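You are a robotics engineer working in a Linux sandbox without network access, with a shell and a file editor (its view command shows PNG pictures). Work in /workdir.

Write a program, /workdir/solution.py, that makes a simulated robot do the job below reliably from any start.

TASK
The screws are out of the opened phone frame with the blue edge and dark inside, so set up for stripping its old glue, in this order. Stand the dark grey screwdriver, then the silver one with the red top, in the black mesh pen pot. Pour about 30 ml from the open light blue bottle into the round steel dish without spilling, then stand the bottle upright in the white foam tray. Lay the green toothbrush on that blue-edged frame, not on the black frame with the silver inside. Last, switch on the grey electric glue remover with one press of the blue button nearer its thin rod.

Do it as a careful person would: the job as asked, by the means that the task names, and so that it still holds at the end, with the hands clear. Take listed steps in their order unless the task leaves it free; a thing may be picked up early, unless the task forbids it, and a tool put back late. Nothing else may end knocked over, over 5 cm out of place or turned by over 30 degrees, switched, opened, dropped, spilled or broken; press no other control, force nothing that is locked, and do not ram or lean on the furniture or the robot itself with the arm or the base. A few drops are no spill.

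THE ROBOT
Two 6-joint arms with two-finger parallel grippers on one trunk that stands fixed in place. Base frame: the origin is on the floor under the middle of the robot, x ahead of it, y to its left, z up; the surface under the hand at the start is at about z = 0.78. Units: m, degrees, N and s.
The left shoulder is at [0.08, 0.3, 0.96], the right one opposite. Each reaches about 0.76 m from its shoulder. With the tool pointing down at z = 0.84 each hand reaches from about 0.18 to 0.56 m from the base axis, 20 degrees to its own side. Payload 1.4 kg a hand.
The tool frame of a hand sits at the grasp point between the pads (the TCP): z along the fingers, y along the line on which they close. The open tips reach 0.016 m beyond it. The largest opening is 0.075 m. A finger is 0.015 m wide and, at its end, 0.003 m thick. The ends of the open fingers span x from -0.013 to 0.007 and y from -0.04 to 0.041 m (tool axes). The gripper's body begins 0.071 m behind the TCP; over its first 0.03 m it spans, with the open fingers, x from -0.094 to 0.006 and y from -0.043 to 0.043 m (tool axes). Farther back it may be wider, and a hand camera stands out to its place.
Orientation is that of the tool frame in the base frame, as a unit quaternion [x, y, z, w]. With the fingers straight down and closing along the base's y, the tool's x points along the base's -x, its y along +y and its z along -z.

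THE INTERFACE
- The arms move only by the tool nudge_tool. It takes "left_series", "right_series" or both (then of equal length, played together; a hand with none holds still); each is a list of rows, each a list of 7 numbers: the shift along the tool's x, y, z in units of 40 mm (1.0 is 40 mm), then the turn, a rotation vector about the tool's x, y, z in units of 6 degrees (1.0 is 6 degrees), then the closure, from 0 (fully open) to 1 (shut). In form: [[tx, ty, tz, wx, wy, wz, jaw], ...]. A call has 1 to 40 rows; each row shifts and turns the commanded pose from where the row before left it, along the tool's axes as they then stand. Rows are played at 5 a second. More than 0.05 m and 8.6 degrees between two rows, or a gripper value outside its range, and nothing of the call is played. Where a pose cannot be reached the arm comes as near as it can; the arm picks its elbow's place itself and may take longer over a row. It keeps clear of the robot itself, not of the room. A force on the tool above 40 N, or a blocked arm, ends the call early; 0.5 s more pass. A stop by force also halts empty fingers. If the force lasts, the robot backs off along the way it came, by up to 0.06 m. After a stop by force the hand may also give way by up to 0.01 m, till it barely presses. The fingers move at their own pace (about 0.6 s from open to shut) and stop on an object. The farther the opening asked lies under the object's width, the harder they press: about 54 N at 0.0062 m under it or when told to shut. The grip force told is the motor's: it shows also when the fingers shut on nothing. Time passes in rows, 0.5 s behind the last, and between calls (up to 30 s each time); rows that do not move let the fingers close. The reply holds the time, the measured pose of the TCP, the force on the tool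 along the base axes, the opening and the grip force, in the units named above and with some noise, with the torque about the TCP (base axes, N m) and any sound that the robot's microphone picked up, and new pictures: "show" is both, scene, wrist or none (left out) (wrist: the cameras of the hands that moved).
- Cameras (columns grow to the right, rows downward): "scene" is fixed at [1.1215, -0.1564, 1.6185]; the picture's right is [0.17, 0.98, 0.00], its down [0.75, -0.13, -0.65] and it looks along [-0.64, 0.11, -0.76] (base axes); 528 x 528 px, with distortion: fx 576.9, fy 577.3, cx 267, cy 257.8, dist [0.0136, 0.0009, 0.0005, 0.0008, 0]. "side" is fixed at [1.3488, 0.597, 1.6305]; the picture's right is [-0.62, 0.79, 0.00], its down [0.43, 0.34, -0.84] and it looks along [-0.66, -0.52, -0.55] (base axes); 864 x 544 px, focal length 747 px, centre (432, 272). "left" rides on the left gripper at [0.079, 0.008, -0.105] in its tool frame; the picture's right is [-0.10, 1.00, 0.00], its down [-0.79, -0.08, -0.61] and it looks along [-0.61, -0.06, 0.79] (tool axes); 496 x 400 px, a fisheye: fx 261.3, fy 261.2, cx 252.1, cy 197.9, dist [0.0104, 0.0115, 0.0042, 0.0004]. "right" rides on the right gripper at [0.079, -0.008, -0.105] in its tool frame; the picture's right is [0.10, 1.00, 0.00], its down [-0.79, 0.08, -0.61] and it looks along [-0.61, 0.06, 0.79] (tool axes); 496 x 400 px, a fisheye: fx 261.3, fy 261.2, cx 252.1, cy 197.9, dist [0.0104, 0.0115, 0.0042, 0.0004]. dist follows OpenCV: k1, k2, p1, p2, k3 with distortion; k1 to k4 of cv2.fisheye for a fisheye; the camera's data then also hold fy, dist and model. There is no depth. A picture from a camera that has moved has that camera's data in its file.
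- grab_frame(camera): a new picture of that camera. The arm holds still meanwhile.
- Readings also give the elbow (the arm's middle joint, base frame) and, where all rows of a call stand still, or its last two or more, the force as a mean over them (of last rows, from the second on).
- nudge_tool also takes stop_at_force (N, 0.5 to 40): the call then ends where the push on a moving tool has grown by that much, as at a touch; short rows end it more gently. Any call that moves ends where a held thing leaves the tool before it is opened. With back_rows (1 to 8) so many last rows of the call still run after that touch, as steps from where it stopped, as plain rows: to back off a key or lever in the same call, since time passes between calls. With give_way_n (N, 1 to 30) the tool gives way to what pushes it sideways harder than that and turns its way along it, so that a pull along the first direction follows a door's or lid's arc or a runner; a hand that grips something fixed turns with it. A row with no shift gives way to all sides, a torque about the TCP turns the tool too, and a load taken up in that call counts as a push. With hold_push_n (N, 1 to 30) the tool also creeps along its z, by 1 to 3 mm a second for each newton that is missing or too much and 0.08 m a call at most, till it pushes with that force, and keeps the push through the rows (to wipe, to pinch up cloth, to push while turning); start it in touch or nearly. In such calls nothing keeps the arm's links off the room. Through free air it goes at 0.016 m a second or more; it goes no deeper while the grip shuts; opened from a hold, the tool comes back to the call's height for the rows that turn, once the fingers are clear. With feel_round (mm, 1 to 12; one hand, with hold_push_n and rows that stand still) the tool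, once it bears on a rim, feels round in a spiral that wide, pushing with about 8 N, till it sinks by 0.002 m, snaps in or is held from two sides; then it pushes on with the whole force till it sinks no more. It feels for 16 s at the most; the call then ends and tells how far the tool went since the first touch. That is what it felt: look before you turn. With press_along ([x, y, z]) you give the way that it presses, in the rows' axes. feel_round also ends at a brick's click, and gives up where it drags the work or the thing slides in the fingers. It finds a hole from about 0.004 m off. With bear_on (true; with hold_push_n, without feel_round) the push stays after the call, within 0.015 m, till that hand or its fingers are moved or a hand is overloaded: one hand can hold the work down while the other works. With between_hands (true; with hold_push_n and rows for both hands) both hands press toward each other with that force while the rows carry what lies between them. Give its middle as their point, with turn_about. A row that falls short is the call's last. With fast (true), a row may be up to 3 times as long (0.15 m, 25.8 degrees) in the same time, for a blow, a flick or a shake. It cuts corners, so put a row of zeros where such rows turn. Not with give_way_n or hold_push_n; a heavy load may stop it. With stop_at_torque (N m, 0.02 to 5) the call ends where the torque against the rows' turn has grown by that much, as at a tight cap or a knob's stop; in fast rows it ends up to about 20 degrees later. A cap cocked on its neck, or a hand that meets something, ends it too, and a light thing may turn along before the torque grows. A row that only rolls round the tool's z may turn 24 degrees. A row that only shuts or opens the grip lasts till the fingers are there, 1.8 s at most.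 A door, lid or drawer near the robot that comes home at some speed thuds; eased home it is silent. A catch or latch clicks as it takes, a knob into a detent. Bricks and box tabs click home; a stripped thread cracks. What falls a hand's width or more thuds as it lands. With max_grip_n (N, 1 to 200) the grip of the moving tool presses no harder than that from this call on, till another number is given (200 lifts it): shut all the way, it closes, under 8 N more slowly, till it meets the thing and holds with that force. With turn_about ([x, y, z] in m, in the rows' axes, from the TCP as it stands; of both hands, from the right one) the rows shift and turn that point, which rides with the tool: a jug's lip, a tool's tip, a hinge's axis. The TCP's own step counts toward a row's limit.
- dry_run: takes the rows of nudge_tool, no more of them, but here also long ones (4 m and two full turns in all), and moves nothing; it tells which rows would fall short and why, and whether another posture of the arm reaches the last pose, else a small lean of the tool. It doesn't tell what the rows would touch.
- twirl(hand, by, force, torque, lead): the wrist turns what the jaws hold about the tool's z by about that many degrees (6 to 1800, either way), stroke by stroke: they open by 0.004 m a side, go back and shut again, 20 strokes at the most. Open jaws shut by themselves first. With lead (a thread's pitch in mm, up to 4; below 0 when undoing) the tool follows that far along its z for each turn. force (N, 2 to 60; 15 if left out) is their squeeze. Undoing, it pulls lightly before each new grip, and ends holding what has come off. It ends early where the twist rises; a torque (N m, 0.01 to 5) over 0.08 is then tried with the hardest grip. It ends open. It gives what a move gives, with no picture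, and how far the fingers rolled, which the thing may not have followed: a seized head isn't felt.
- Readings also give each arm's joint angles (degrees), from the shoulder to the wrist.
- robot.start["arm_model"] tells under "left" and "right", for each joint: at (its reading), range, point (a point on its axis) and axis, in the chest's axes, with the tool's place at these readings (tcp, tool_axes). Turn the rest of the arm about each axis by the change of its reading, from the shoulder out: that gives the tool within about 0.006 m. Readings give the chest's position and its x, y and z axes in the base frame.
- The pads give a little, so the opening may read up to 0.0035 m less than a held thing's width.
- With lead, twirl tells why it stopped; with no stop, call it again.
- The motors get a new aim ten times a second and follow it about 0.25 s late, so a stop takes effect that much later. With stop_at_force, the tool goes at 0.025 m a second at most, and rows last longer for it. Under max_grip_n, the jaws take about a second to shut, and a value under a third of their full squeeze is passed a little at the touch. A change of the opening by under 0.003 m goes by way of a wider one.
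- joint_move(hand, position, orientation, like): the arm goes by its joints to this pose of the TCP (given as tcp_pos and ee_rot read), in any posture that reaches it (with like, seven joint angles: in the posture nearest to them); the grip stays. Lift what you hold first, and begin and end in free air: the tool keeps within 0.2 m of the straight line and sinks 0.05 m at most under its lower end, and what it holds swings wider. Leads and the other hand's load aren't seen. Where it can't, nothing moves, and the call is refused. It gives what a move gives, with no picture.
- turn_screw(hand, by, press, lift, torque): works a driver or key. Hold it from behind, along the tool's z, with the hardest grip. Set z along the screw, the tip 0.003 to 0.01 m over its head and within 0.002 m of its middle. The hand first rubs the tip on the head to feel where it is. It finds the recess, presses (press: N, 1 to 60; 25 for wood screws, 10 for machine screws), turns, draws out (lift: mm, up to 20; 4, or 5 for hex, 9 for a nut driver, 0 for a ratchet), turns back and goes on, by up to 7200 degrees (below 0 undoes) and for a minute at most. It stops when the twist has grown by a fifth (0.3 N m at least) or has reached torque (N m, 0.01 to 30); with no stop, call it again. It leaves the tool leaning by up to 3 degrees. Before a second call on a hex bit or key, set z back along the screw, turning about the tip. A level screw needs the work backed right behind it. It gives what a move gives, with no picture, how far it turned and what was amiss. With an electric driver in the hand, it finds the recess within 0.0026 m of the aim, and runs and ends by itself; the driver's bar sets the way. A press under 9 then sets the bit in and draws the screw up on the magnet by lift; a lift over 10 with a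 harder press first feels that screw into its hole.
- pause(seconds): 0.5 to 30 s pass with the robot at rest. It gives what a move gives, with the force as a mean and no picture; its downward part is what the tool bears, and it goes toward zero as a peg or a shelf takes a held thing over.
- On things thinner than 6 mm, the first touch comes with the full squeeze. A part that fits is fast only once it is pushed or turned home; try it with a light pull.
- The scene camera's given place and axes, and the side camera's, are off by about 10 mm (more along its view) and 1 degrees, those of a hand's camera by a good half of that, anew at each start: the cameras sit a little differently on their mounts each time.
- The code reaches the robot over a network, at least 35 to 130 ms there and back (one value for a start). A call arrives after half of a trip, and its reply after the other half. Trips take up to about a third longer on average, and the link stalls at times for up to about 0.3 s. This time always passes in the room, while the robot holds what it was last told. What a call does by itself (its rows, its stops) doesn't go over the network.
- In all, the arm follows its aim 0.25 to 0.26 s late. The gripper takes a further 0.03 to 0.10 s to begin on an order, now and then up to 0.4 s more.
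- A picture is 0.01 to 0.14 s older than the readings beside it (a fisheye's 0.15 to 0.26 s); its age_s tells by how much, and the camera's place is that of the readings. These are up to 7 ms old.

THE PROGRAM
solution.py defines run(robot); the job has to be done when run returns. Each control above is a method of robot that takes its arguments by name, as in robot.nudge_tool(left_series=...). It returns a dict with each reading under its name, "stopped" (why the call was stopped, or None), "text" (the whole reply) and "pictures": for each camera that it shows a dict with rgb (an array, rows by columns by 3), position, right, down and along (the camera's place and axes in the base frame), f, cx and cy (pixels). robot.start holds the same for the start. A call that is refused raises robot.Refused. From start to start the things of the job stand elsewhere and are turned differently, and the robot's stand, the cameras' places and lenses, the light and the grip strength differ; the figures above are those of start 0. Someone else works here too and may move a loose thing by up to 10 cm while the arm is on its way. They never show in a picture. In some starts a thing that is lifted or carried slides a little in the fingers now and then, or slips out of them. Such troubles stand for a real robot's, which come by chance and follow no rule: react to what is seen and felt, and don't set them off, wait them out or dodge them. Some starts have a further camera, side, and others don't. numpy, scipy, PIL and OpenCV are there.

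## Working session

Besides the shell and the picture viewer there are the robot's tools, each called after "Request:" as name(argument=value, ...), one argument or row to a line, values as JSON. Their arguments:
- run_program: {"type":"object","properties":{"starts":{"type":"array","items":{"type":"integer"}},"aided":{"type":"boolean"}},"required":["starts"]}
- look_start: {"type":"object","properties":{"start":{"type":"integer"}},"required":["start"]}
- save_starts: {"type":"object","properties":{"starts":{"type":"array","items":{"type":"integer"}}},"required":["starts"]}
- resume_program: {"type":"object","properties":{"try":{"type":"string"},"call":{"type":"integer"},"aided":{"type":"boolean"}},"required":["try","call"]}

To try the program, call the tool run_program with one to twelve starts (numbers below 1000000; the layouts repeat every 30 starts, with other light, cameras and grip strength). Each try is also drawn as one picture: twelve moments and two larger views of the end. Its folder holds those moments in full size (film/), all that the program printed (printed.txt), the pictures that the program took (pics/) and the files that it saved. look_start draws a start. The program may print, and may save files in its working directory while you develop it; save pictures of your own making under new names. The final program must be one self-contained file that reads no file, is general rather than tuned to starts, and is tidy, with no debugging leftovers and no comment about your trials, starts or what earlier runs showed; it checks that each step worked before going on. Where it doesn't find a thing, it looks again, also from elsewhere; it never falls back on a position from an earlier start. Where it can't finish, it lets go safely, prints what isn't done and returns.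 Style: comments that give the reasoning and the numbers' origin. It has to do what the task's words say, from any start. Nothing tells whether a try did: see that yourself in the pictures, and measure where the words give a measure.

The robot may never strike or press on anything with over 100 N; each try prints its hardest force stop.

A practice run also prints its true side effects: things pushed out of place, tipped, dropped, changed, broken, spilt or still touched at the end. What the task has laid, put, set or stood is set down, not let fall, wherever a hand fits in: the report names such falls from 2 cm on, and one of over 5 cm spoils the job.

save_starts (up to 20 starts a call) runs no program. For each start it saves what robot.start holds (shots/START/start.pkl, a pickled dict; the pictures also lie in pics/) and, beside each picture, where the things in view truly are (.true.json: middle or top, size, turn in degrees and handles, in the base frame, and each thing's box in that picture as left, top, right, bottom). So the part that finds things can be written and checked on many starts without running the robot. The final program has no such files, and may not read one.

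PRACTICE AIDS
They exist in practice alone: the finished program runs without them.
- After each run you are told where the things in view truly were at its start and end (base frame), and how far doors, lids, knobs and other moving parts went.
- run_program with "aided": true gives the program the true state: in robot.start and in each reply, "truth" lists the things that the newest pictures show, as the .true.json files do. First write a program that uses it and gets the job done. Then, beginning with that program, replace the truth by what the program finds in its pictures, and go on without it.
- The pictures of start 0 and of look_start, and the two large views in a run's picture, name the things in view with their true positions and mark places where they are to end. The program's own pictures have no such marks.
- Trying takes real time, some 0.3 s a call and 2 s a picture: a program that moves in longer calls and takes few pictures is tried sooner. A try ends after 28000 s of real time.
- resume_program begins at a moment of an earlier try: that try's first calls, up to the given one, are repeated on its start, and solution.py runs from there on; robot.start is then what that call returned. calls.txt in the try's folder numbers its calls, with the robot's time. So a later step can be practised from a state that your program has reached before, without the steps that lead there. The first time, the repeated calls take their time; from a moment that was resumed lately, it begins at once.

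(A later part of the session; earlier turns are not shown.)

```bash
cd /workdir && cat src/a_geometry.py src/b_survey.py
```

```text
import cv2
import numpy as np
from scipy import ndimage, sparse
from scipy.sparse import csgraph
from scipy.sparse.linalg import spsolve
from scipy.spatial.transform import Rotation

BENCH = 0.78        # height of the work surface, from the robot's description
FULL_OPEN = 0.075   # the gripper's largest opening
UP = np.array([0.0, 0.0, 1.0])
SIDES = ("left", "right")


class Setback(Exception):
    """A step did not work out; the message tells why."""


# ---------------------------------------------------------------------------
# Geometry. A pose is a 4 x 4 matrix; most helpers take whole stacks of them.
# ---------------------------------------------------------------------------

def unit(v):
    v = np.asarray(v, float)
    return v / np.linalg.norm(v, axis=-1, keepdims=True)


def skew(v):
    half = np.zeros(v.shape[:-1] + (3, 3))
    half[..., 1, 0], half[..., 0, 2], half[..., 2, 1] = v[..., 2], v[..., 1], v[..., 0]
    return half - half.swapaxes(-1, -2)


def pose(rotation=np.eye(3), position=np.zeros(3)):
    rotation, position = np.asarray(rotation, float), np.asarray(position, float)
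    out = np.zeros(np.broadcast_shapes(rotation.shape[:-2], position.shape[:-1]) + (4, 4))
    out[..., :3, :3], out[..., :3, 3], out[..., 3, 3] = rotation, position, 1
    return out


def shift(x=0.0, y=0.0, z=0.0):
    return pose(position=np.stack(np.broadcast_arrays(x, y, z), -1))


def turn(axis, angle):
    """A turn by `angle` (radians) about the axis "x", "y" or "z", or about a unit vector."""
    k = skew(np.eye(3)["xyz".index(axis)] if isinstance(axis, str) else axis)
    angle = np.asarray(angle, float)[..., None, None]
    return pose(np.eye(3) + np.sin(angle) * k + (1 - np.cos(angle)) * (k @ k))


def twist(six):
    """The pose for a rotation vector followed by a position."""
    return pose(Rotation.from_rotvec(six[:3]).as_matrix(), six[3:])


def rotvec(frame):
    return Rotation.from_matrix(frame[..., :3, :3]).as_rotvec()


def inverse(frame):
    back = frame[..., :3, :3].swapaxes(-1, -2)
    return pose(back, -(back @ frame[..., :3, 3:])[..., 0])


def apply(frame, points):
    return points @ frame[..., :3, :3].swapaxes(-1, -2) + frame[..., None, :3, 3]


def from_axes(axes, position):
    """The pose with these (rounded) x, y and z axes."""
    u, _, v = np.linalg.svd(np.array(axes, float).T)
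    return pose(u @ v, position)


def blend(a, b, part):
    """The pose `part` of the way from a to b, along a straight line and the shortest turn."""
    swing = Rotation.from_rotvec(part * rotvec(inverse(a) @ b)).as_matrix()
    return pose(a[:3, :3] @ swing, a[:3, 3] + part * (b[:3, 3] - a[:3, 3]))


def heading(frame):
    """The direction of a frame's x axis, seen from above."""
    return np.arctan2(frame[..., 1, 0], frame[..., 0, 0])


def apart(a, b):
    return np.linalg.norm(a[..., :3, 3] - b[..., :3, 3], axis=-1)


def combinations(*choices):
    """One flat array for each choice; together they list every combination."""
    return [grid.ravel() for grid in np.meshgrid(*choices, indexing="ij")]


DOWN = turn("y", np.pi)   # fingers straight down, closing along y


class Chain:
    """One arm's kinematics in the base frame, from the robot's own arm model."""

    JOINTS = [0, 1, 3, 4, 5, 6]   # the third of the seven listed joints does not exist on this arm

    def __init__(self, start, side):
        model = start["arm_model"][side]
        chest = from_axes(start["chest axes"], start["chest position"])
        self.at = np.radians(model["at"])[self.JOINTS]
        self.limits = np.radians(model["range"])[self.JOINTS]
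        self.points = apply(chest, np.array(model["point"])[self.JOINTS])
        self.axes = unit(np.array(model["axis"])[self.JOINTS]) @ chest[:3, :3].T
        self.home = chest @ from_axes(model["tool_axes"], model["tcp"])
        # The closed-form inverse needs the link sizes. They are read off in a square posture:
        # the arm ahead, the upper arm upright and the hand straight down.
        self.square = np.radians([0, 0, 90, 90, 90, 0])
        points, axes = self.joints(self.square)
        self.tool = self.forward(self.square)
        self.base, self.shoulder = points[0], points[1]
        self.upper, self.fore = points[2] - points[1], points[3] - points[2]
        self.drop = points[3, 2] - points[4, 2]
        self.wrist = apply(inverse(self.tool), np.array([[*points[5, :2], points[4, 2]]]))[0]
        self.signs = np.sign([axes[0, 2], axes[4, 0], axes[5, 2]])

    def links(self, q):
        """How each link is displaced from the model's posture."""
        out, total = [], np.eye(4)
        for j in range(6):
            step = turn(self.axes[j], q[..., j] - self.at[j])
            step[..., :3, 3] = self.points[j] - step[..., :3, :3] @ self.points[j]
            total = total @ step
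            out.append(total)
        return np.stack(out, -3)

    def forward(self, q):
        return self.links(q)[..., 5, :, :] @ self.home

    def joints(self, q):
        """A point on each joint's axis, and the axis."""
        links = self.links(q)
        return (apply(links, self.points[:, None])[..., 0, :],
                (links[..., :3, :3] @ self.axes[..., None])[..., 0])

    def outreach(self, q):
        """How far the wrist lies ahead of the base's axis; over it, the arm would have to whirl round."""
        shoulder, elbow, pitch = np.moveaxis(np.cumsum((q - self.square)[..., 1:4], -1), -1, 0)
        return (self.shoulder[0] - self.base[0] - self.drop * np.sin(pitch)
                + sum(link[0] * np.cos(angle) + link[2] * np.sin(angle)
                      for link, angle in ((self.upper, shoulder), (self.fore, elbow))))

    def backward(self, tool):
        """Joint angles, elbow up, for a tool pose; NaN where the arm is too short."""
        wrist = apply(tool, self.wrist[None])[..., 0, :] - self.base
        bearing = np.arctan2(wrist[..., 1], wrist[..., 0])
        local = turn("z", -bearing) @ tool
        pitch = np.arctan2(local[..., 0, 2], local[..., 2, 2]) % (2 * np.pi)
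        yaw = np.arcsin(np.clip(local[..., 1, 2], -1, 1))
        rest = turn("x", -yaw) @ turn("y", np.pi - pitch) @ local @ inverse(self.tool)
        roll = np.arctan2(rest[..., 1, 0], rest[..., 0, 0])
        offset = self.shoulder - self.base
        out = np.hypot(wrist[..., 0], wrist[..., 1]) - offset[0] - self.drop * np.sin(pitch)
        high = wrist[..., 2] - offset[2] - self.drop * np.cos(pitch)
        a, b = np.linalg.norm(self.upper), np.linalg.norm(self.fore)
        with np.errstate(invalid="ignore"):
            bend = np.arccos((out ** 2 + high ** 2 - a * a - b * b) / (2 * a * b))
        lean = np.arctan2(out, high) - np.arctan2(b * np.sin(bend), a + b * np.cos(bend))
        shoulder = lean - np.arctan2(self.upper[0], self.upper[2])
        elbow = lean + bend - np.arctan2(self.fore[0], self.fore[2]) - shoulder
        return self.square + np.stack([bearing * self.signs[0], shoulder, elbow,
                                       pitch - np.pi - shoulder - elbow,
                                       yaw * self.signs[1], roll * self.signs[2]], -1)


# ---------------------------------------------------------------------------
# The hand's shape, in the tool frame
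# ---------------------------------------------------------------------------

TIP = 0.016   # how far the fingertips reach beyond the TCP
# A finger is a triangular plate with its straight edge on the camera's side. Sections of it,
# measured in the hand cameras' pictures: z, the x of its slanted edge, its thickness.
FINGER = np.array([[TIP, -0.004, 0.003], [0.004, -0.012, 0.004], [-0.016, -0.026, 0.009],
                   [-0.039, -0.048, 0.017], [-0.052, -0.066, 0.024], [-0.060, -0.094, 0.025]])
FINGER_EDGE = 0.006


def finger_points(opening, sign, count=12):
    """Points on the four long edges of one finger and down the middle of its back."""
    z = np.linspace(TIP, FINGER[-1, 0], count)
    slant, thick = (np.interp(-z, -FINGER[:, 0], FINGER[:, k]) for k in (1, 2))
    edge = np.full(count, FINGER_EDGE)
    lines = [(edge, 0 * z), (slant, 0 * z), (edge, thick), (slant, thick / 2), ((edge + slant) / 2, thick)]
    return np.vstack([np.c_[x, sign * (opening / 2 + y), z] for x, y in lines])


# ---------------------------------------------------------------------------
# Pictures, and the self-calibration that makes all cameras and both arms agree
# ---------------------------------------------------------------------------

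ORANGE = np.array([190.0, 126.0, 66.0])   # the bench's colour, to which all pictures are balanced


def colour(darkest, lightest, red, blue):
    """A range of colours: of brightness, and of log(red / green) and log(blue / green)."""
    low, high = np.array([np.log([darkest + 4, lightest + 4]), red, blue], np.float32).T
    return [((low + high) / 2, (high - low) / 2)]


def likeness(tones, ranges):
    """1 well inside one of these ranges of colours, 0.5 on its border and 0 far outside."""
    away = [np.square(np.square((tones[..., :3] - middle) / half)).sum(-1) for middle, half in ranges]
    return 1 / (1 + np.square(np.min(away, 0)))


# Read off balanced pictures, in which grey looks a little blue.
BARE = colour(35, 330, (0.28, 0.53), (-0.88, -0.38))
GROUND = BARE + colour(35, 130, (0.52, 0.95), (-0.1, 0.36))   # the bench or its dark red work mat
DARK = colour(4, 125, (-0.48, 0.27), (-0.32, 0.45))
BLACK = colour(-2, 62, (-2.0, 0.4), (-0.4, 1.6))
STEEL = colour(50, 450, (-0.42, 0.26), (-0.32, 0.40))
SILVER = colour(75, 450, (-0.38, 0.18), (-0.22, 0.38))
WHITE = colour(135, 400, (-0.32, 0.10), (-0.15, 0.28))
RED = colour(15, 190, (0.58, 2.6), (-0.35, 1.3))
GREEN = colour(70, 330, (-0.70, 0.06), (-0.40, 0.03))
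LIGHT_BLUE = colour(40, 260, (-1.5, -0.15), (0.08, 0.62))
BLUE = colour(50, 260, (-1.0, -0.15), (0.24, 0.9))


class View:
    """One picture with its lens and its pose. The survey keeps `frame` corrected."""

    def __init__(self, camera, picture, tool=None, opening=0.0):
        self.camera, self.lens = camera, picture
        self.told = from_axes([picture[k] for k in ("right", "down", "along")], picture["position"])
        self.frame = self.told
        self.told_tool = self.tool = tool     # the hand's pose, for a hand camera
        self.wobble = np.zeros(6)             # what the arm's error model leaves unexplained
        self.usable = self._usable(opening)
        # Cameras differ in gain and colour cast, so each picture is balanced on the orange bench.
        smooth = cv2.GaussianBlur(picture["rgb"].astype(np.float32), (0, 0), 0.6)
        red, green, blue = np.moveaxis(smooth, -1, 0)
        warm = (red > 70) & (green > 0.45 * red) & (green < 0.82 * red) & (blue < 0.7 * green)
        gain = ORANGE / np.median(smooth[warm], 0) if warm.sum() > 500 else 1
        self.smooth = (smooth * gain).astype(np.float32)
        red, green, blue = np.moveaxis(np.log(self.smooth + 4), -1, 0)
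        # Brightness and hue apart, so that shade changes only the first; then where the room is seen.
        self.tones = np.dstack([(red + green + blue) / 3, red - green, blue - green, self.usable])
        self.bench, self.ground = ((likeness(self.tones, shade) > 0.5) * self.usable for shade in (BARE, GROUND))

    @property
    def eye(self):
        return self.frame[:3, 3]

    def pixels(self, points):
        """Where these points of the base frame lie in the picture."""
        frame = self.frame.astype(points.dtype)
        x, y, z = np.moveaxis((points - frame[:3, 3]) @ frame[:3, :3], -1, 0)
        k = [float(value) for value in self.lens.get("dist", np.zeros(5))]
        if self.lens.get("model") == "fisheye":
            r = np.sqrt(x * x + y * y) + 1e-9
            angle = np.arctan2(r, z)
            a2 = angle * angle
            scale = angle * (1 + a2 * (k[0] + a2 * (k[1] + a2 * (k[2] + a2 * k[3])))) / r
            u, v = x * scale, y * scale
        else:
            x, y = x / np.maximum(z, 0.01), y / np.maximum(z, 0.01)
            r2 = x * x + y * y
            scale = 1 + r2 * (k[0] + r2 * (k[1] + r2 * k[4]))
            u = x * scale + 2 * k[2] * x * y + k[3] * (r2 + 2 * x * x)
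            v = y * scale + 2 * k[3] * x * y + k[2] * (r2 + 2 * y * y)
        return np.stack([self.lens["f"] * u + self.lens["cx"],
                         self.lens.get("fy", self.lens["f"]) * v + self.lens["cy"]], -1)

    def detail(self, points):
        """How much this view counts at a point: its pixels per square millimetre of bench."""
        line = self.eye - points
        return 1e-6 * self.lens["f"] ** 2 * (0.3 + 0.7 * abs(unit(line)[..., 2])) / (line ** 2).sum(-1)

    def sample(self, image, points):
        """The values of a picture-sized array at these points; zero outside the picture."""
        where = self.pixels(points).astype(np.float32)
        where = where.reshape(-1, where.shape[-2], 2)
        values = np.concatenate([cv2.remap(image, where[i:i + 30000], None, cv2.INTER_LINEAR)
                                 for i in range(0, len(where), 30000)])   # OpenCV's size limit
        return values.reshape(points.shape[:-1] + image.shape[2:])

    def _usable(self, opening):
        """1 where the picture shows the room, 0 on its own hand and in the fisheye's dark corners."""
        height, width = self.lens["rgb"].shape[:2]
        usable = np.ones((height, width), np.float32)
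        if self.tool is not None:
            parts = [finger_points(opening, sign) for sign in (-1, 1)]
            outlines = [self.pixels(apply(self.tool, part)) for part in parts]
            base = np.vstack(outlines)[:, 1].max() - 0.12 * height   # the body fills the rest below
            for outline in outlines:
                cv2.fillConvexPoly(usable, cv2.convexHull(outline.astype(np.int32)), 0)
            usable[int(base):] = 0
            rows, columns = np.indices(usable.shape)
            usable[np.hypot(columns - width / 2, rows - height / 2) > 0.57 * width] = 0
            # The camera sits up to some 8 mm off its nominal place, which is about 18 px on the fingers.
            usable = cv2.erode(usable, cv2.getStructuringElement(cv2.MORPH_ELLIPSE, (37, 37)))
        return usable


def plan_grid(xs, ys, z):
    return np.stack(np.broadcast_arrays(xs[:, None], ys[None, :], z), -1)


class Survey:
    """Bundle adjustment of all pictures, with the arms' errors among the unknowns.

    The arms are read 2 to 6 degrees off, but nearly all of that is one fixed offset in each joint.
    Small patches on the bench are matched from picture to picture, and the joint offsets and all
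    cameras' mounts are solved for. That brings hands and cameras to agree within 1 to 2 mm.
    """

    # Expected size of each unknown (radians, m), from the robot's description.
    JOINT, HAND_MOUNT, FIXED_MOUNT = [0.05] * 6, [0.008] * 3 + [0.004] * 3, [0.02] * 3 + [0.012] * 3
    WOBBLE = [0.0025] * 3 + [0.0007] * 3   # play and sag, which the offsets do not explain
    TIPS = np.array([[0.004, -0.0395, TIP], [0.004, 0.0395, TIP]])   # the open fingers' very ends
    HALF = 10                              # a patch has 2 * HALF + 1 cells a side

    def __init__(self, chains):
        self.chains = chains
        self.offsets = {side: np.zeros(6) for side in SIDES}
        self.mounts = {camera: np.zeros(6) for camera in (*SIDES, "scene", "side")}
        self.views = []
        self.marks = np.zeros((0, 3))   # the patches' places
        self.sources = []               # for each: the view that it is cut from, and its ray there
        self.bare = []                  # for each: whether it is a speck on the bare bench
        self.sightings = {}             # (view number, mark number) -> ray in the camera's frame
        self.tips = {}                  # side -> a view of its camera, and the open fingertips' pixels

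    def correct(self, side, told):
        """The true pose of a tool that is read at `told`."""
        chain = self.chains[side]
        q = chain.backward(told)
        if np.isnan(q).any():
            return told
        return chain.forward(q + self.offsets[side]) @ inverse(chain.forward(q)) @ told

    def place(self, view):
        """Set a view's pose from the present calibration."""
        if view.tool is None:
            view.frame = view.told.copy()
        else:
            view.tool = self.correct(view.camera, view.told_tool)
            view.frame = view.tool @ inverse(view.told_tool) @ view.told
        view.frame = view.frame @ twist(self.mounts[view.camera] + view.wobble)
        return view

    def add(self, view):
        """Tie a new picture to the earlier ones and improve the calibration with it."""
        tied = {v for v, _ in self.sightings}
        known = sum(v.camera == view.camera for i, v in enumerate(self.views) if i in tied)
        self.views.append(self.place(view))
        new, old = len(self.views) - 1, len(self.marks)
        if old:
            if known < 4:   # 6 degrees at 0.5 m and a slant are some 8 cm on the bench
                self._match(new, range(old), cell=0.002, reach=40)
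                self._solve([30, 15, 8, 4, 2, 2])
            self._match(new, range(old), cell=0.0013, reach=9)
            self._solve([4, 2, 1])
        self._spawn(new)
        for other in range(new):
            self._match(other, range(old, len(self.marks)), cell=0.0013, reach=7)
        if old:
            self._solve([2, 1, 1])
        return view

    def find_tips(self, views):
        """Find the open fingertips in a hand's pictures; that fixes the camera against its fingers."""
        view = views[0]
        # The fingers are dark in every picture, while the background is bright in at least one.
        brightest = np.max([v.smooth[..., 0] for v in views], 0)
        found = []
        for u, v in view.pixels(apply(view.tool, self.TIPS)).astype(int):
            crop = cv2.resize(brightest[v - 25:v + 35, u - 25:u + 25], None, fx=4, fy=4)
            parts, _ = ndimage.label(crop < (crop.min() + np.percentile(crop, 80)) / 2)
            rows, columns = np.nonzero(parts == np.bincount(parts[-1], minlength=2)[1:].argmax() + 1)
            end = rows < rows.min(initial=0x7fff) + 8
            if not 20 < end.sum() < 300 or rows.min() == 0:   # no slim tip stands out
                return
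            found.append([u - 25 + (columns[end].mean() - 1.5) / 4, v - 25 + (rows.min() - 2) / 4])
        self.tips[view.camera] = view, np.array(found)
        self._solve([2, 1, 1])

    def _tip_terms(self):
        """The fingertips' misses and their slopes, as rows of the least-squares problem."""
        slopes, misses = np.zeros((4 * len(SIDES), 6 * len(self._unknowns()))), np.zeros(4 * len(SIDES))
        for k, side in enumerate(SIDES):
            if side in self.tips:
                view, found = self.tips[side]
                tips = apply(view.frame @ twist(view.wobble) @ inverse(view.frame) @ view.tool, self.TIPS)
                seen = view.pixels(tips)
                misses[4 * k:4 * k + 4] = (seen - found).ravel()
                for i, nudge in enumerate(1e-4 * np.eye(6)):
                    moved = apply(view.frame @ twist(-nudge) @ inverse(view.frame), tips)
                    slopes[4 * k:4 * k + 4, 6 * (2 + k) + i] = (view.pixels(moved) - seen).ravel() / 1e-4
        trust = 2 / (1 + misses ** 2 / 25)   # good to half a pixel, unless something else was found
        return slopes * trust[:, None], misses * trust

    def _patches(self, view, centres, cell, half):
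        """Top views round these points; the rectifying makes far-apart viewpoints comparable."""
        steps = cell * np.arange(-half, half + 1)
        patches = view.sample(view.smooth, centres[:, None, None] + plan_grid(steps, steps, 0))
        return [cv2.GaussianBlur(patch, (0, 0), 0.0014 / cell) for patch in patches]

    @staticmethod
    def _sees(view, points, margin):
        """Whether a square round each point is in plain view, and not too far off or slanted."""
        square = points[:, None] + margin * plan_grid(np.arange(-1, 2), np.arange(-1, 2), 0).reshape(-1, 3)
        line = view.eye - points
        steep = line[:, 2] > 0.42 * np.linalg.norm(line, axis=1)
        return steep & (view.sample(view.usable, square).min(1) > 0.5)

    def _match(self, number, marks, cell, reach):
        view, marks = self.views[number], np.array(marks, int)
        if len(marks):
            marks = marks[self._sees(view, self.marks[marks], 0.012)]
        for m in marks:
            source, ray = self.sources[m]
            self.sightings.pop((number, m), None)
            line = source.frame[:3, :3] @ ray
            centre = source.eye + line * (self.marks[m, 2] - source.eye[2]) / line[2]
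            patch = self._patches(source, centre[None], cell, self.HALF)[0]
            window = self._patches(view, self.marks[m][None], cell, self.HALF + reach)[0]
            score = cv2.matchTemplate(window, patch, cv2.TM_CCOEFF_NORMED)
            i, j = np.unravel_index(score.argmax(), score.shape)
            if score[i, j] < 0.8 or min(i, j) == 0 or max(i, j) == 2 * reach:
                continue
            fine = [(a - c) / (2 * (a + c - 2 * b) - 1e-9)
                    for a, b, c in (score[i - 1:i + 2, j], score[i, j - 1:j + 2])]
            found = self.marks[m] + cell * np.array([i + fine[0] - reach, j + fine[1] - reach, 0])
            self.sightings[number, m] = unit((found - view.eye) @ view.frame[:3, :3])

    def _spawn(self, number):
        """Make new marks from the corners in this view that no mark accounts for yet."""
        view, cell = self.views[number], 0.002
        xs, ys = np.arange(0.05, 0.9, cell), np.arange(-0.85, 0.85, cell)
        grid = plan_grid(xs, ys, BENCH + 0.004)
        top = cv2.GaussianBlur(view.sample(view.smooth, grid), (0, 0), 0.8)
        bench = view.sample(view.bench, grid)
        free = self._sees(view, grid[::2, ::2].reshape(-1, 3), 0.016).reshape(grid[::2, ::2].shape[:2])
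        free = cv2.resize(free.astype(np.uint8), bench.shape[::-1], interpolation=cv2.INTER_NEAREST)
        free &= cv2.blur(bench, (61, 61)) > 0.15   # on the bench, not on the floor beside it
        for v, m in self.sightings:
            if v == number:
                x, y, _ = self.marks[m]
                cv2.circle(free, (int((y - ys[0]) / cell), int((x - xs[0]) / cell)), 8, 0, -1)
        corners = cv2.goodFeaturesToTrack(top.mean(2), 150 if number == 0 else 50, 0.01, 8,
                                          mask=free, blockSize=5)
        for j, i in ([] if corners is None else corners[:, 0].astype(int)):
            ray = unit((grid[i, j] - view.eye) @ view.frame[:3, :3])
            self.sightings[number, len(self.marks)] = ray
            self.marks = np.vstack([self.marks, grid[i, j]])
            self.sources.append((view, ray))
            self.bare.append(bench[max(i - 6, 0):i + 7, max(j - 6, 0):j + 7].mean() > 0.85)

    def _unknowns(self):
        """All calibration vectors, each with its expected size."""
        return ([(self.offsets[side], self.JOINT) for side in SIDES]
                + [(mount, self.HAND_MOUNT if camera in SIDES else self.FIXED_MOUNT)
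                   for camera, mount in self.mounts.items()]
                + [(view.wobble, self.WOBBLE if view.camera in SIDES else [1e-6] * 6) for view in self.views])

    def _view_slopes(self):
        """How each view turns and shifts, in the base frame, with each unknown."""
        slopes = sparse.lil_matrix((6 * len(self.views), 6 * len(self._unknowns())))
        for i, view in enumerate(self.views):
            rows, own = slice(6 * i, 6 * i + 6), np.kron(np.eye(2), view.frame[:3, :3])
            blocks = {2 + list(self.mounts).index(view.camera): own, 2 + len(self.mounts) + i: own}
            if view.camera in SIDES:
                chain = self.chains[view.camera]
                points, axes = chain.joints(np.nan_to_num(chain.backward(view.tool)))
                blocks[SIDES.index(view.camera)] = np.c_[axes, np.cross(axes, view.eye - points)].T
            for k, block in blocks.items():
                slopes[rows, 6 * k:6 * k + 6] = block
        return slopes.tocsr()

    def _solve(self, tolerances):
        """Gauss-Newton steps. Each discounts the sightings that miss by more than its tolerance (px)."""
        vi, mi = np.array(list(self.sightings)).T
        rays = np.array(list(self.sightings.values()))
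        across = unit(np.cross(rays, [0, 1, 0]))
        focal = np.array([view.lens["f"] for view in self.views])[vi, None, None]
        across = np.stack([across, np.cross(rays, across)], 1) * focal
        columns = np.c_[6 * vi[:, None] + np.arange(6), 6 * len(self.views) + 3 * mi[:, None] + np.arange(3)]
        where = np.repeat(np.arange(2 * len(vi)), 9), np.repeat(columns, 2, 0).ravel()
        unknowns, bare = self._unknowns(), np.array(self.bare)
        for tolerance in tolerances:
            frames = np.array([view.frame for view in self.views])[vi]
            line = self.marks[mi] - frames[:, :3, 3]
            far = np.linalg.norm(line, axis=1)[:, None]
            slope = across @ frames[:, :3, :3].swapaxes(1, 2) / far[..., None]
            miss = (slope @ line[..., None])[..., 0]
            slope -= miss[..., None] * (line / far ** 2)[:, None]
            weight = 1 / tolerance / (1 + (miss ** 2).sum(1) / tolerance ** 2)
            entries = np.concatenate([slope @ skew(line), -slope, slope], 2) * weight[:, None, None]
            jacobian = sparse.csr_matrix((entries.ravel(), where),
                                         (2 * len(vi), 6 * len(self.views) + self.marks.size))
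            jacobian = jacobian @ sparse.block_diag([self._view_slopes(), sparse.eye(self.marks.size)])
            tip_slopes, tip_misses = self._tip_terms()
            tip_slopes = np.pad(tip_slopes, ((0, 0), (0, self.marks.size)))
            jacobian = sparse.vstack([jacobian, sparse.csr_matrix(tip_slopes)])
            misses = np.r_[(miss * weight[:, None]).ravel(), tip_misses]
            # Specks lie on the bench itself; other marks mostly on flat things, some higher.
            rise = self.marks[:, 2] - BENCH - np.where(bare, 0.0005, 0.006)
            spread = np.hypot(np.where(bare, 0.002, 0.01), 1.5 * rise)
            stiffness = np.r_[np.concatenate([size for _, size in unknowns]),
                              np.c_[np.full((len(rise), 2), 0.3), spread].ravel()] ** -2
            away = np.r_[np.concatenate([value for value, _ in unknowns]),
                         np.c_[np.zeros((len(rise), 2)), rise].ravel()]
            step = -spsolve((jacobian.T @ jacobian + sparse.diags(stiffness)).tocsc(),
                            jacobian.T @ misses + stiffness * away)
            for k, (value, _) in enumerate(unknowns):
                value += step[6 * k:6 * k + 6]
            self.marks += step[6 * len(unknowns):].reshape(-1, 3)
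            for view in self.views:
                self.place(view)
        self.agreeing = np.bincount(vi[np.linalg.norm(miss, axis=1) < 1.5], minlength=len(self.views))
```

```bash
cd /workdir && cat src/c_motion.py
```

```text
# ---------------------------------------------------------------------------
# What the arms must keep clear of
# ---------------------------------------------------------------------------

def balls(points, radius):
    """Rows of x, y, z and radius: the form in which all moving shapes are checked."""
    points = np.asarray(points, float)
    return np.concatenate([points, np.broadcast_to(radius, points.shape[:-1])[..., None]], -1)


def carried(frame, shape):
    """A shape of balls given in a frame, in the base frame."""
    return balls(apply(frame, shape[..., :3]), shape[..., 3])


def gap_between(a, b):
    """The least gap between two shapes (or stacks of shapes) of balls."""
    apart = np.linalg.norm(a[..., :, None, :3] - b[..., None, :, :3], axis=-1)
    return (apart - a[..., :, None, 3] - b[..., None, :, 3]).min((-1, -2))


def gap_to_tube(shape, centre, radius, height, wall):
    """The least gap to an upright tube on the bench; a wall as thick as the radius makes it solid."""
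    aside = abs(np.linalg.norm(shape[..., :2] - centre[:2], axis=-1) - (radius - wall / 2)) - wall / 2
    above = shape[..., 2] - BENCH - height
    outside = np.hypot(np.maximum(aside, 0), np.maximum(above, 0))
    return (outside + np.minimum(np.maximum(aside, above), 0) - shape[..., 3]).min(-1)


def soft_least(terms):
    """Close to the least of the terms, but it also gains a little from each of the others."""
    return np.where(terms.min(0) > 0, (np.maximum(terms, 1e-6) ** -4).sum(0) ** -0.25, terms.min(0))


class Room:
    """A cautious height map of the bench, plus the tall things of the job as exact shapes."""

    CELL = 0.008
    FLAT, TALLEST = 0.025, 0.26   # phones and tools lying down; a spray can

    def __init__(self):
        self.xs, self.ys = np.arange(-0.1, 1.0, self.CELL), np.arange(-0.95, 0.95, self.CELL)
        self.zs = np.arange(0, self.TALLEST + 0.1, self.CELL)
        # name -> centre, radius, height, wall; the first is the post in the middle of the beam
        self.tubes = {"post": (np.zeros(2), 0.05, 1.0, 0.05)}
        self.shapes = {}   # name -> balls
        self.set_heights(np.full((len(self.xs), len(self.ys)), self.TALLEST))

    def carve(self, views):
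        """Wherever a camera sees the bench or its mat through a point, that point is free."""
        levels = self.zs[self.zs < self.TALLEST]
        grid = plan_grid(self.xs, self.ys, BENCH)
        hull, votes = np.full(grid.shape[:2], self.TALLEST), np.zeros(grid.shape[:2], int)
        for view in views:
            ground = cv2.erode(view.ground, np.ones((3, 3)))
            free = np.array([view.sample(ground, grid + z * UP) > 0.9 for z in levels])
            hull = np.minimum(hull, np.where(free.any(0), levels[free.argmax(0)], self.TALLEST))
            votes += free[0]
        # Beside the bench no bench is seen either, but nothing stands there.
        top = np.zeros(votes.shape, np.uint8)
        seen = cv2.erode((votes >= 2).astype(np.uint8), np.ones((3, 3)))
        cv2.fillConvexPoly(top, cv2.convexHull(cv2.findNonZero(seen)), 1)
        hull = ndimage.grey_opening(hull * top, 3)
        # Over a flat thing the carving leaves a tent, which rises no steeper than the cameras look
        # down. Only what is steeper or higher than that counts as tall.
        inward = ndimage.distance_transform_edt(hull > 0, sampling=self.CELL)
        tall = ndimage.binary_dilation(hull > np.minimum(0.045 + inward, 0.12), iterations=5)
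        self.set_heights(np.where(tall, hull, np.minimum(hull, self.FLAT)))

    def set_heights(self, heights):
        self.heights = heights
        solid = self.zs <= heights[..., None]
        self.distance = ndimage.distance_transform_edt(~solid, sampling=self.CELL).astype(np.float32)

    def note_tube(self, name, centre, radius, height, wall):
        """Keep an exact shape for this thing, in place of its coarse outline in the height map."""
        self.tubes[name] = centre, radius, height, wall
        near = np.hypot(self.xs[:, None] - centre[0], self.ys - centre[1]) < radius + 0.03
        if self.heights[near].max(initial=0) > self.FLAT:
            self.set_heights(np.where(near, np.minimum(self.heights, self.FLAT), self.heights))

    def gap(self, shape, skip=(), over=0.0):
        """The least gap of a shape to the room; the height map counts only from `over` upward."""
        cells = (shape[..., :3] - [self.xs[0], self.ys[0], BENCH - over]) / self.CELL
        distance = ndimage.map_coordinates(self.distance, np.moveaxis(cells, -1, 0), order=1, mode="nearest")
        gaps = [(distance - shape[..., 3]).min(-1)]
        gaps += [gap_to_tube(shape, *tube) for name, tube in self.tubes.items() if name not in skip]
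        gaps += [gap_between(shape, other) for name, other in self.shapes.items() if name not in skip]
        return np.min(gaps, 0)


# ---------------------------------------------------------------------------
# One arm: its moves are planned in true poses and sent in the poses that it reads
# ---------------------------------------------------------------------------

# The gripper's body, its motors, and the camera on its stalk (tool frame).
HAND = np.vstack([balls(np.stack(combinations([-0.082, -0.044, -0.006], [-0.032, 0, 0.032], -0.08), 1), 0.017),
                  [[-0.044, 0, -0.115, 0.035], [-0.044, 0, -0.165, 0.04], [-0.085, 0, -0.105, 0.02],
                   [0.035, 0, -0.118, 0.012], [0.083, 0, -0.112, 0.026]]])
# Two corners of the beam that carries the arms, with the berth that the robot gives it (by dry runs).
BEAM = np.array([[-0.17, -0.45, 0.6], [0.175, 0.45, 0.875]])
NOTHING = np.zeros((0, 4))
STEADY, GENTLE = (0.04, 8.0), (0.012, 3.0)   # paces: metres and degrees in a row


class Arm:
    def __init__(self, robot, side, survey, room):
        self.robot, self.side, self.survey, self.room = robot, side, survey, room
        self.chain, self.reply = survey.chains[side], robot.start
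        self.other = None
        self.aim = self.told             # the commanded pose, which the rows add up from
        self.opening = self.width        # the commanded opening
        self.load = NOTHING              # the shape of what it holds (tool frame)
        self.random = np.random.default_rng(0)

    # -- readings

    @property
    def told(self):
        return pose(Rotation.from_quat(self.reply[self.side + "_ee_rot"]).as_matrix(),
                    self.reply[self.side + "_tcp_pos"])

    @property
    def tool(self):
        return self.survey.correct(self.side, self.told)

    @property
    def q(self):
        return np.radians(self.reply[self.side + "_joint angles"])[Chain.JOINTS] + self.survey.offsets[self.side]

    @property
    def width(self):
        return self.reply[self.side + "_grip_width"]

    def look(self):
        """A picture from this hand, once it is at rest (the pictures are up to 0.26 s old)."""
        self.send([self.aim], show="wrist")
        picture = self.reply["pictures"][self.side]
        return self.survey.place(View(self.side, picture, self.told, self.width))

    # -- checks on postures; q may be a whole stack of them

    def slack(self, q):
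        """How far (radians) the joints stay from their ends and from the postures where they jump."""
        told = q - self.survey.offsets[self.side]
        low = self.chain.limits[:, 0].copy()
        low[2] = np.radians(25)   # the arm is fully stretched at 14 degrees
        ends = np.minimum(told - low, self.chain.limits[:, 1] - told).min(-1)
        return np.nan_to_num(np.minimum(ends, 5 * (self.chain.outreach(told) - 0.04)), nan=-1)

    def limbs(self, q):
        """Balls along the upper arm and the forearm, and for the wrist's motor."""
        points, _ = self.chain.joints(q)
        wrist = apply(self.chain.forward(q), self.chain.wrist[None])[..., 0, :]
        part = np.linspace(0, 1, 5)[:, None]
        runs = [points[..., k, None, :] * (1 - part) + points[..., k + 1, None, :] * part for k in (1, 2)]
        return balls(np.concatenate([*runs, (wrist + 1.7 * (points[..., 4, :] - wrist))[..., None, :]], -2), 0.04)

    def gaps(self, q, opening=None, load=None, skip=(), working=False):
        """The least gaps of the arm, the hand, and the fingers with the load; -1 where the robot would balk.

        When `working`, the fingers and the load may come down among flat things (up to 4 cm).
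        """
        tool, limbs = self.chain.forward(q), self.limbs(q)
        opening, load = self.width if opening is None else opening, self.load if load is None else load
        fingers = balls(np.vstack([finger_points(opening, sign, 10) for sign in (-1, 1)]), 0.0)
        hand, slim = carried(tool, HAND), np.concatenate([carried(tool, fingers), carried(tool, load)], -2)
        whole = np.concatenate([hand, slim[..., ::7, :], limbs[..., -1:, :]], -2)
        to_beam = np.linalg.norm(whole[..., :3] - np.clip(whole[..., :3], *BEAM), axis=-1) - whole[..., 3]
        own = np.min([to_beam.min(-1), gap_between(whole, limbs[..., :4, :]) - 0.02,
                      gap_between(whole[..., len(HAND) - 1:-1, :], limbs[..., 4:9, :]) - 0.015], 0)
        others = np.vstack([self.other.limbs(self.other.q), carried(self.other.tool, HAND[-5:]),
                            carried(self.other.tool, np.array([[0, 0, -0.02, 0.05]]))])
        arm = np.minimum(self.room.gap(limbs[..., 4:, :]),
                         gap_between(np.concatenate([whole, limbs[..., 4:, :]], -2), others) - 0.02)
        return np.array([np.where(own > 0, arm, -1), self.room.gap(hand),
                         self.room.gap(slim, skip, 0.04 if working else 0.0)])

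    def gap(self, q, opening=None):
        return self.gaps(q, opening).min(0)

    def merit(self, legs):
        """How good each of many plans is: 0 is barely possible and 1 is comfortable.

        A leg is: tool poses (plans, steps, 4, 4), the opening, the load, and the things to be touched.
        """
        postures = [self.chain.backward(leg[0]) for leg in legs]
        slack = np.min([self.slack(q).min(-1) for q in postures], 0)
        merit = slack - 10
        possible = np.flatnonzero(slack > 0.03)[:500]
        for part in (possible[i:i + 100] for i in range(0, len(possible), 100)):
            terms = [slack[None, part] / 0.2]
            for q, (_, opening, load, skip) in zip(postures, legs):
                gaps = self.gaps(q[part], opening, load if load.ndim == 2 else load[part, None], skip, True)
                terms.append(np.maximum(gaps.min(-1), -0.1) / [[0.03], [0.02], [0.014]])
            merit[part] = soft_least(np.vstack(terms))
        return merit

    # -- moves

    def rows(self, aims):
        """The rows that lead from the present commanded pose through these."""
        steps = inverse(np.array([self.aim, *aims[:-1]])) @ np.array(aims)
        closure = np.full(len(steps), np.clip(1 - self.opening / FULL_OPEN, 0, 1))
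        return {self.side + "_series": np.c_[steps[:, :3, 3] / 0.04, np.degrees(rotvec(steps)) / 6, closure].tolist()}

    def send(self, aims, **options):
        """Play one row for each of these commanded poses."""
        for i in range(0, len(aims), 40):
            self.reply = self.robot.nudge_tool(**self.rows(aims[i:i + 40]), **options)
            self.aim = aims[i:i + 40][-1]
            trouble = self.reply["stopped"] or next((key for key in self.reply if "out of reach" in key), None)
            # The soft joints trail by up to 13 mm and 2.2 degrees. More means that the robot has
            # held the arm back to keep it clear of itself, which it does without a word.
            if apart(self.told, self.aim) > 0.024 or np.linalg.norm(rotvec(inverse(self.told) @ self.aim)) > 0.065:
                trouble = trouble or "held back"
            if trouble:
                self.regain_aim()
                raise Setback(f"the {self.side} arm did not finish its move ({trouble})")

    def regain_aim(self):
        """After a stop the commanded pose is unknown; a move to where the hand is sets it anew."""
        self.aim = self.told
        try:
            self.reply = self.robot.joint_move(
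                hand=self.side, position=list(self.reply[self.side + "_tcp_pos"]),
                orientation=list(self.reply[self.side + "_ee_rot"]), like=list(self.reply[self.side + "_joint angles"]))
        except self.robot.Refused:
            pass

    def aims(self, postures, pace):
        """Commanded poses through these true postures, in steps no longer than the pace."""
        told = np.vstack([self.chain.backward(self.aim), postures - self.survey.offsets[self.side]])
        told[0] = np.where(np.isnan(told[0]), told[1], told[0])
        dense = np.vstack([np.linspace(a, b, 2 + int(abs(b - a).max() / 0.02))[1:] for a, b in zip(told, told[1:])])
        dense = np.vstack([told[0], dense])
        tools = self.chain.forward(dense)
        steps = inverse(tools[:-1]) @ tools[1:]
        effort = np.max([np.linalg.norm(steps[:, :3, 3], axis=1) / pace[0],
                         np.degrees(np.linalg.norm(rotvec(steps), axis=1)) / pace[1],
                         np.degrees(abs(np.diff(dense, axis=0)).max(1)) / (1.5 * pace[1])], 0)
        effort = np.r_[0, np.cumsum(effort + 1e-9)]
        marks = np.linspace(0, effort[-1], int(np.ceil(effort[-1])) + 1)[1:]
        return self.chain.forward(np.stack([np.interp(marks, effort, joint) for joint in dense.T], 1))

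    def drive(self, postures, pace=STEADY, **options):
        self.send(self.aims(postures, pace), **options)

    def allowed(self, postures):
        """Whether the robot's own check against meeting itself passes this path."""
        aims = self.aims(postures, STEADY)
        aims = aims[np.unique(np.linspace(0, len(aims) - 1, 40).astype(int))]
        return not any("fall short" in key for key in self.robot.dry_run(**self.rows(aims)))

    def line(self, goal, pace=STEADY, **options):
        """Go straight to a true pose."""
        start = self.tool
        postures = self.chain.backward(np.array([blend(start, goal, part) for part in np.linspace(0, 1, 9)[1:]]))
        if self.slack(postures[-1]) < -0.02 or np.isnan(postures).any():
            raise Setback(f"the {self.side} arm cannot follow its path")
        self.drive(postures, pace, **options)

    def settle(self, goal, within=0.001):
        """The soft joints stop some millimetres short; aim beyond the goal until the hand is there."""
        wanted = self.chain.backward(goal)
        for _ in range(5):
            aim = self.chain.backward(self.aim) + 0.85 * (wanted - self.chain.backward(self.tool))
            lead = np.linalg.norm((self.chain.forward(aim) - self.chain.forward(wanted - self.survey.offsets[self.side]))[:3, 3])
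            # Friction and sag make up 12 mm at most; a longer lead would be pressing on something.
            if np.linalg.norm((self.tool - goal)[:3, 3]) < within or not lead < 0.016:
                break
            self.drive([aim + self.survey.offsets[self.side]], GENTLE)
        return np.linalg.norm((self.tool - goal)[:3, 3])

    def travel(self, goal, pace=STEADY):
        """Go to a true pose by a path of postures that keeps clear of everything."""
        start, end = self.q, self.chain.backward(goal)
        if self.slack(end) < 0:
            raise Setback(f"the {self.side} arm cannot reach its goal")
        ends = self.gap(np.array([start, end]))

        def berth(a, b):
            """The least gap on an edge; leaving and arriving at a tight spot does not count."""
            run = np.linspace(a, b, 3 + int(abs(b - a).max() / 0.04))
            gaps, tools = self.gap(run), self.chain.forward(run)
            excused = np.min([ends[k] - 0.004 + 0.15 * apart(tools, tool) for k, tool in enumerate((self.tool, goal))], 0)
            return gaps[gaps < excused].min(initial=1) if self.slack(run[1:]).min() > -0.02 else -1

        # A roadmap of postures: above and behind both ends, then ever more scattered ones.
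        nodes = [self.chain.backward(shift(z=rise) @ tool @ shift(z=-back)) for tool in (self.tool, goal)
                 for rise, back in ((0.05, 0), (0.11, 0), (0.04, 0.05))]
        nodes, berths = [start, end] + [q for q in nodes if self.slack(q) > 0], {}
        for wanted, scatter in zip(np.geomspace(0.03, 0.01, 14), np.linspace(0.1, 0.45, 14)):
            lengths = abs(np.array(nodes)[:, None] - nodes).max(-1) + 0.1
            while True:   # edges are checked only once they lie on the shortest route
                for edge, gap in berths.items():
                    lengths[edge] *= gap >= wanted
                before = csgraph.dijkstra(lengths, indices=0, return_predecessors=True)[1]
                if before[1] < 0:
                    break
                route = [1]
                while route[0]:
                    route.insert(0, before[route[0]])
                unchecked = [edge for edge in zip(route, route[1:]) if edge not in berths]
                if not unchecked:
                    return self.drive(np.array(nodes)[route[1:]], pace)
                berths[unchecked[-1]] = berth(*(nodes[k] for k in unchecked[-1]))
            more = start + self.random.random((80, 1)) * (end - start)
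            more += scatter * self.random.normal([0, -0.7, 0, -0.4, 0, 0], 1, more.shape)
            more = more[self.slack(more) > 0.05]
            nodes += list(more[self.gap(more) > 0.035][:3])
        raise Setback(f"the {self.side} arm finds no clear path")

    def grip(self, opening, **options):
        self.opening = opening
        self.send([self.aim], **options)
```

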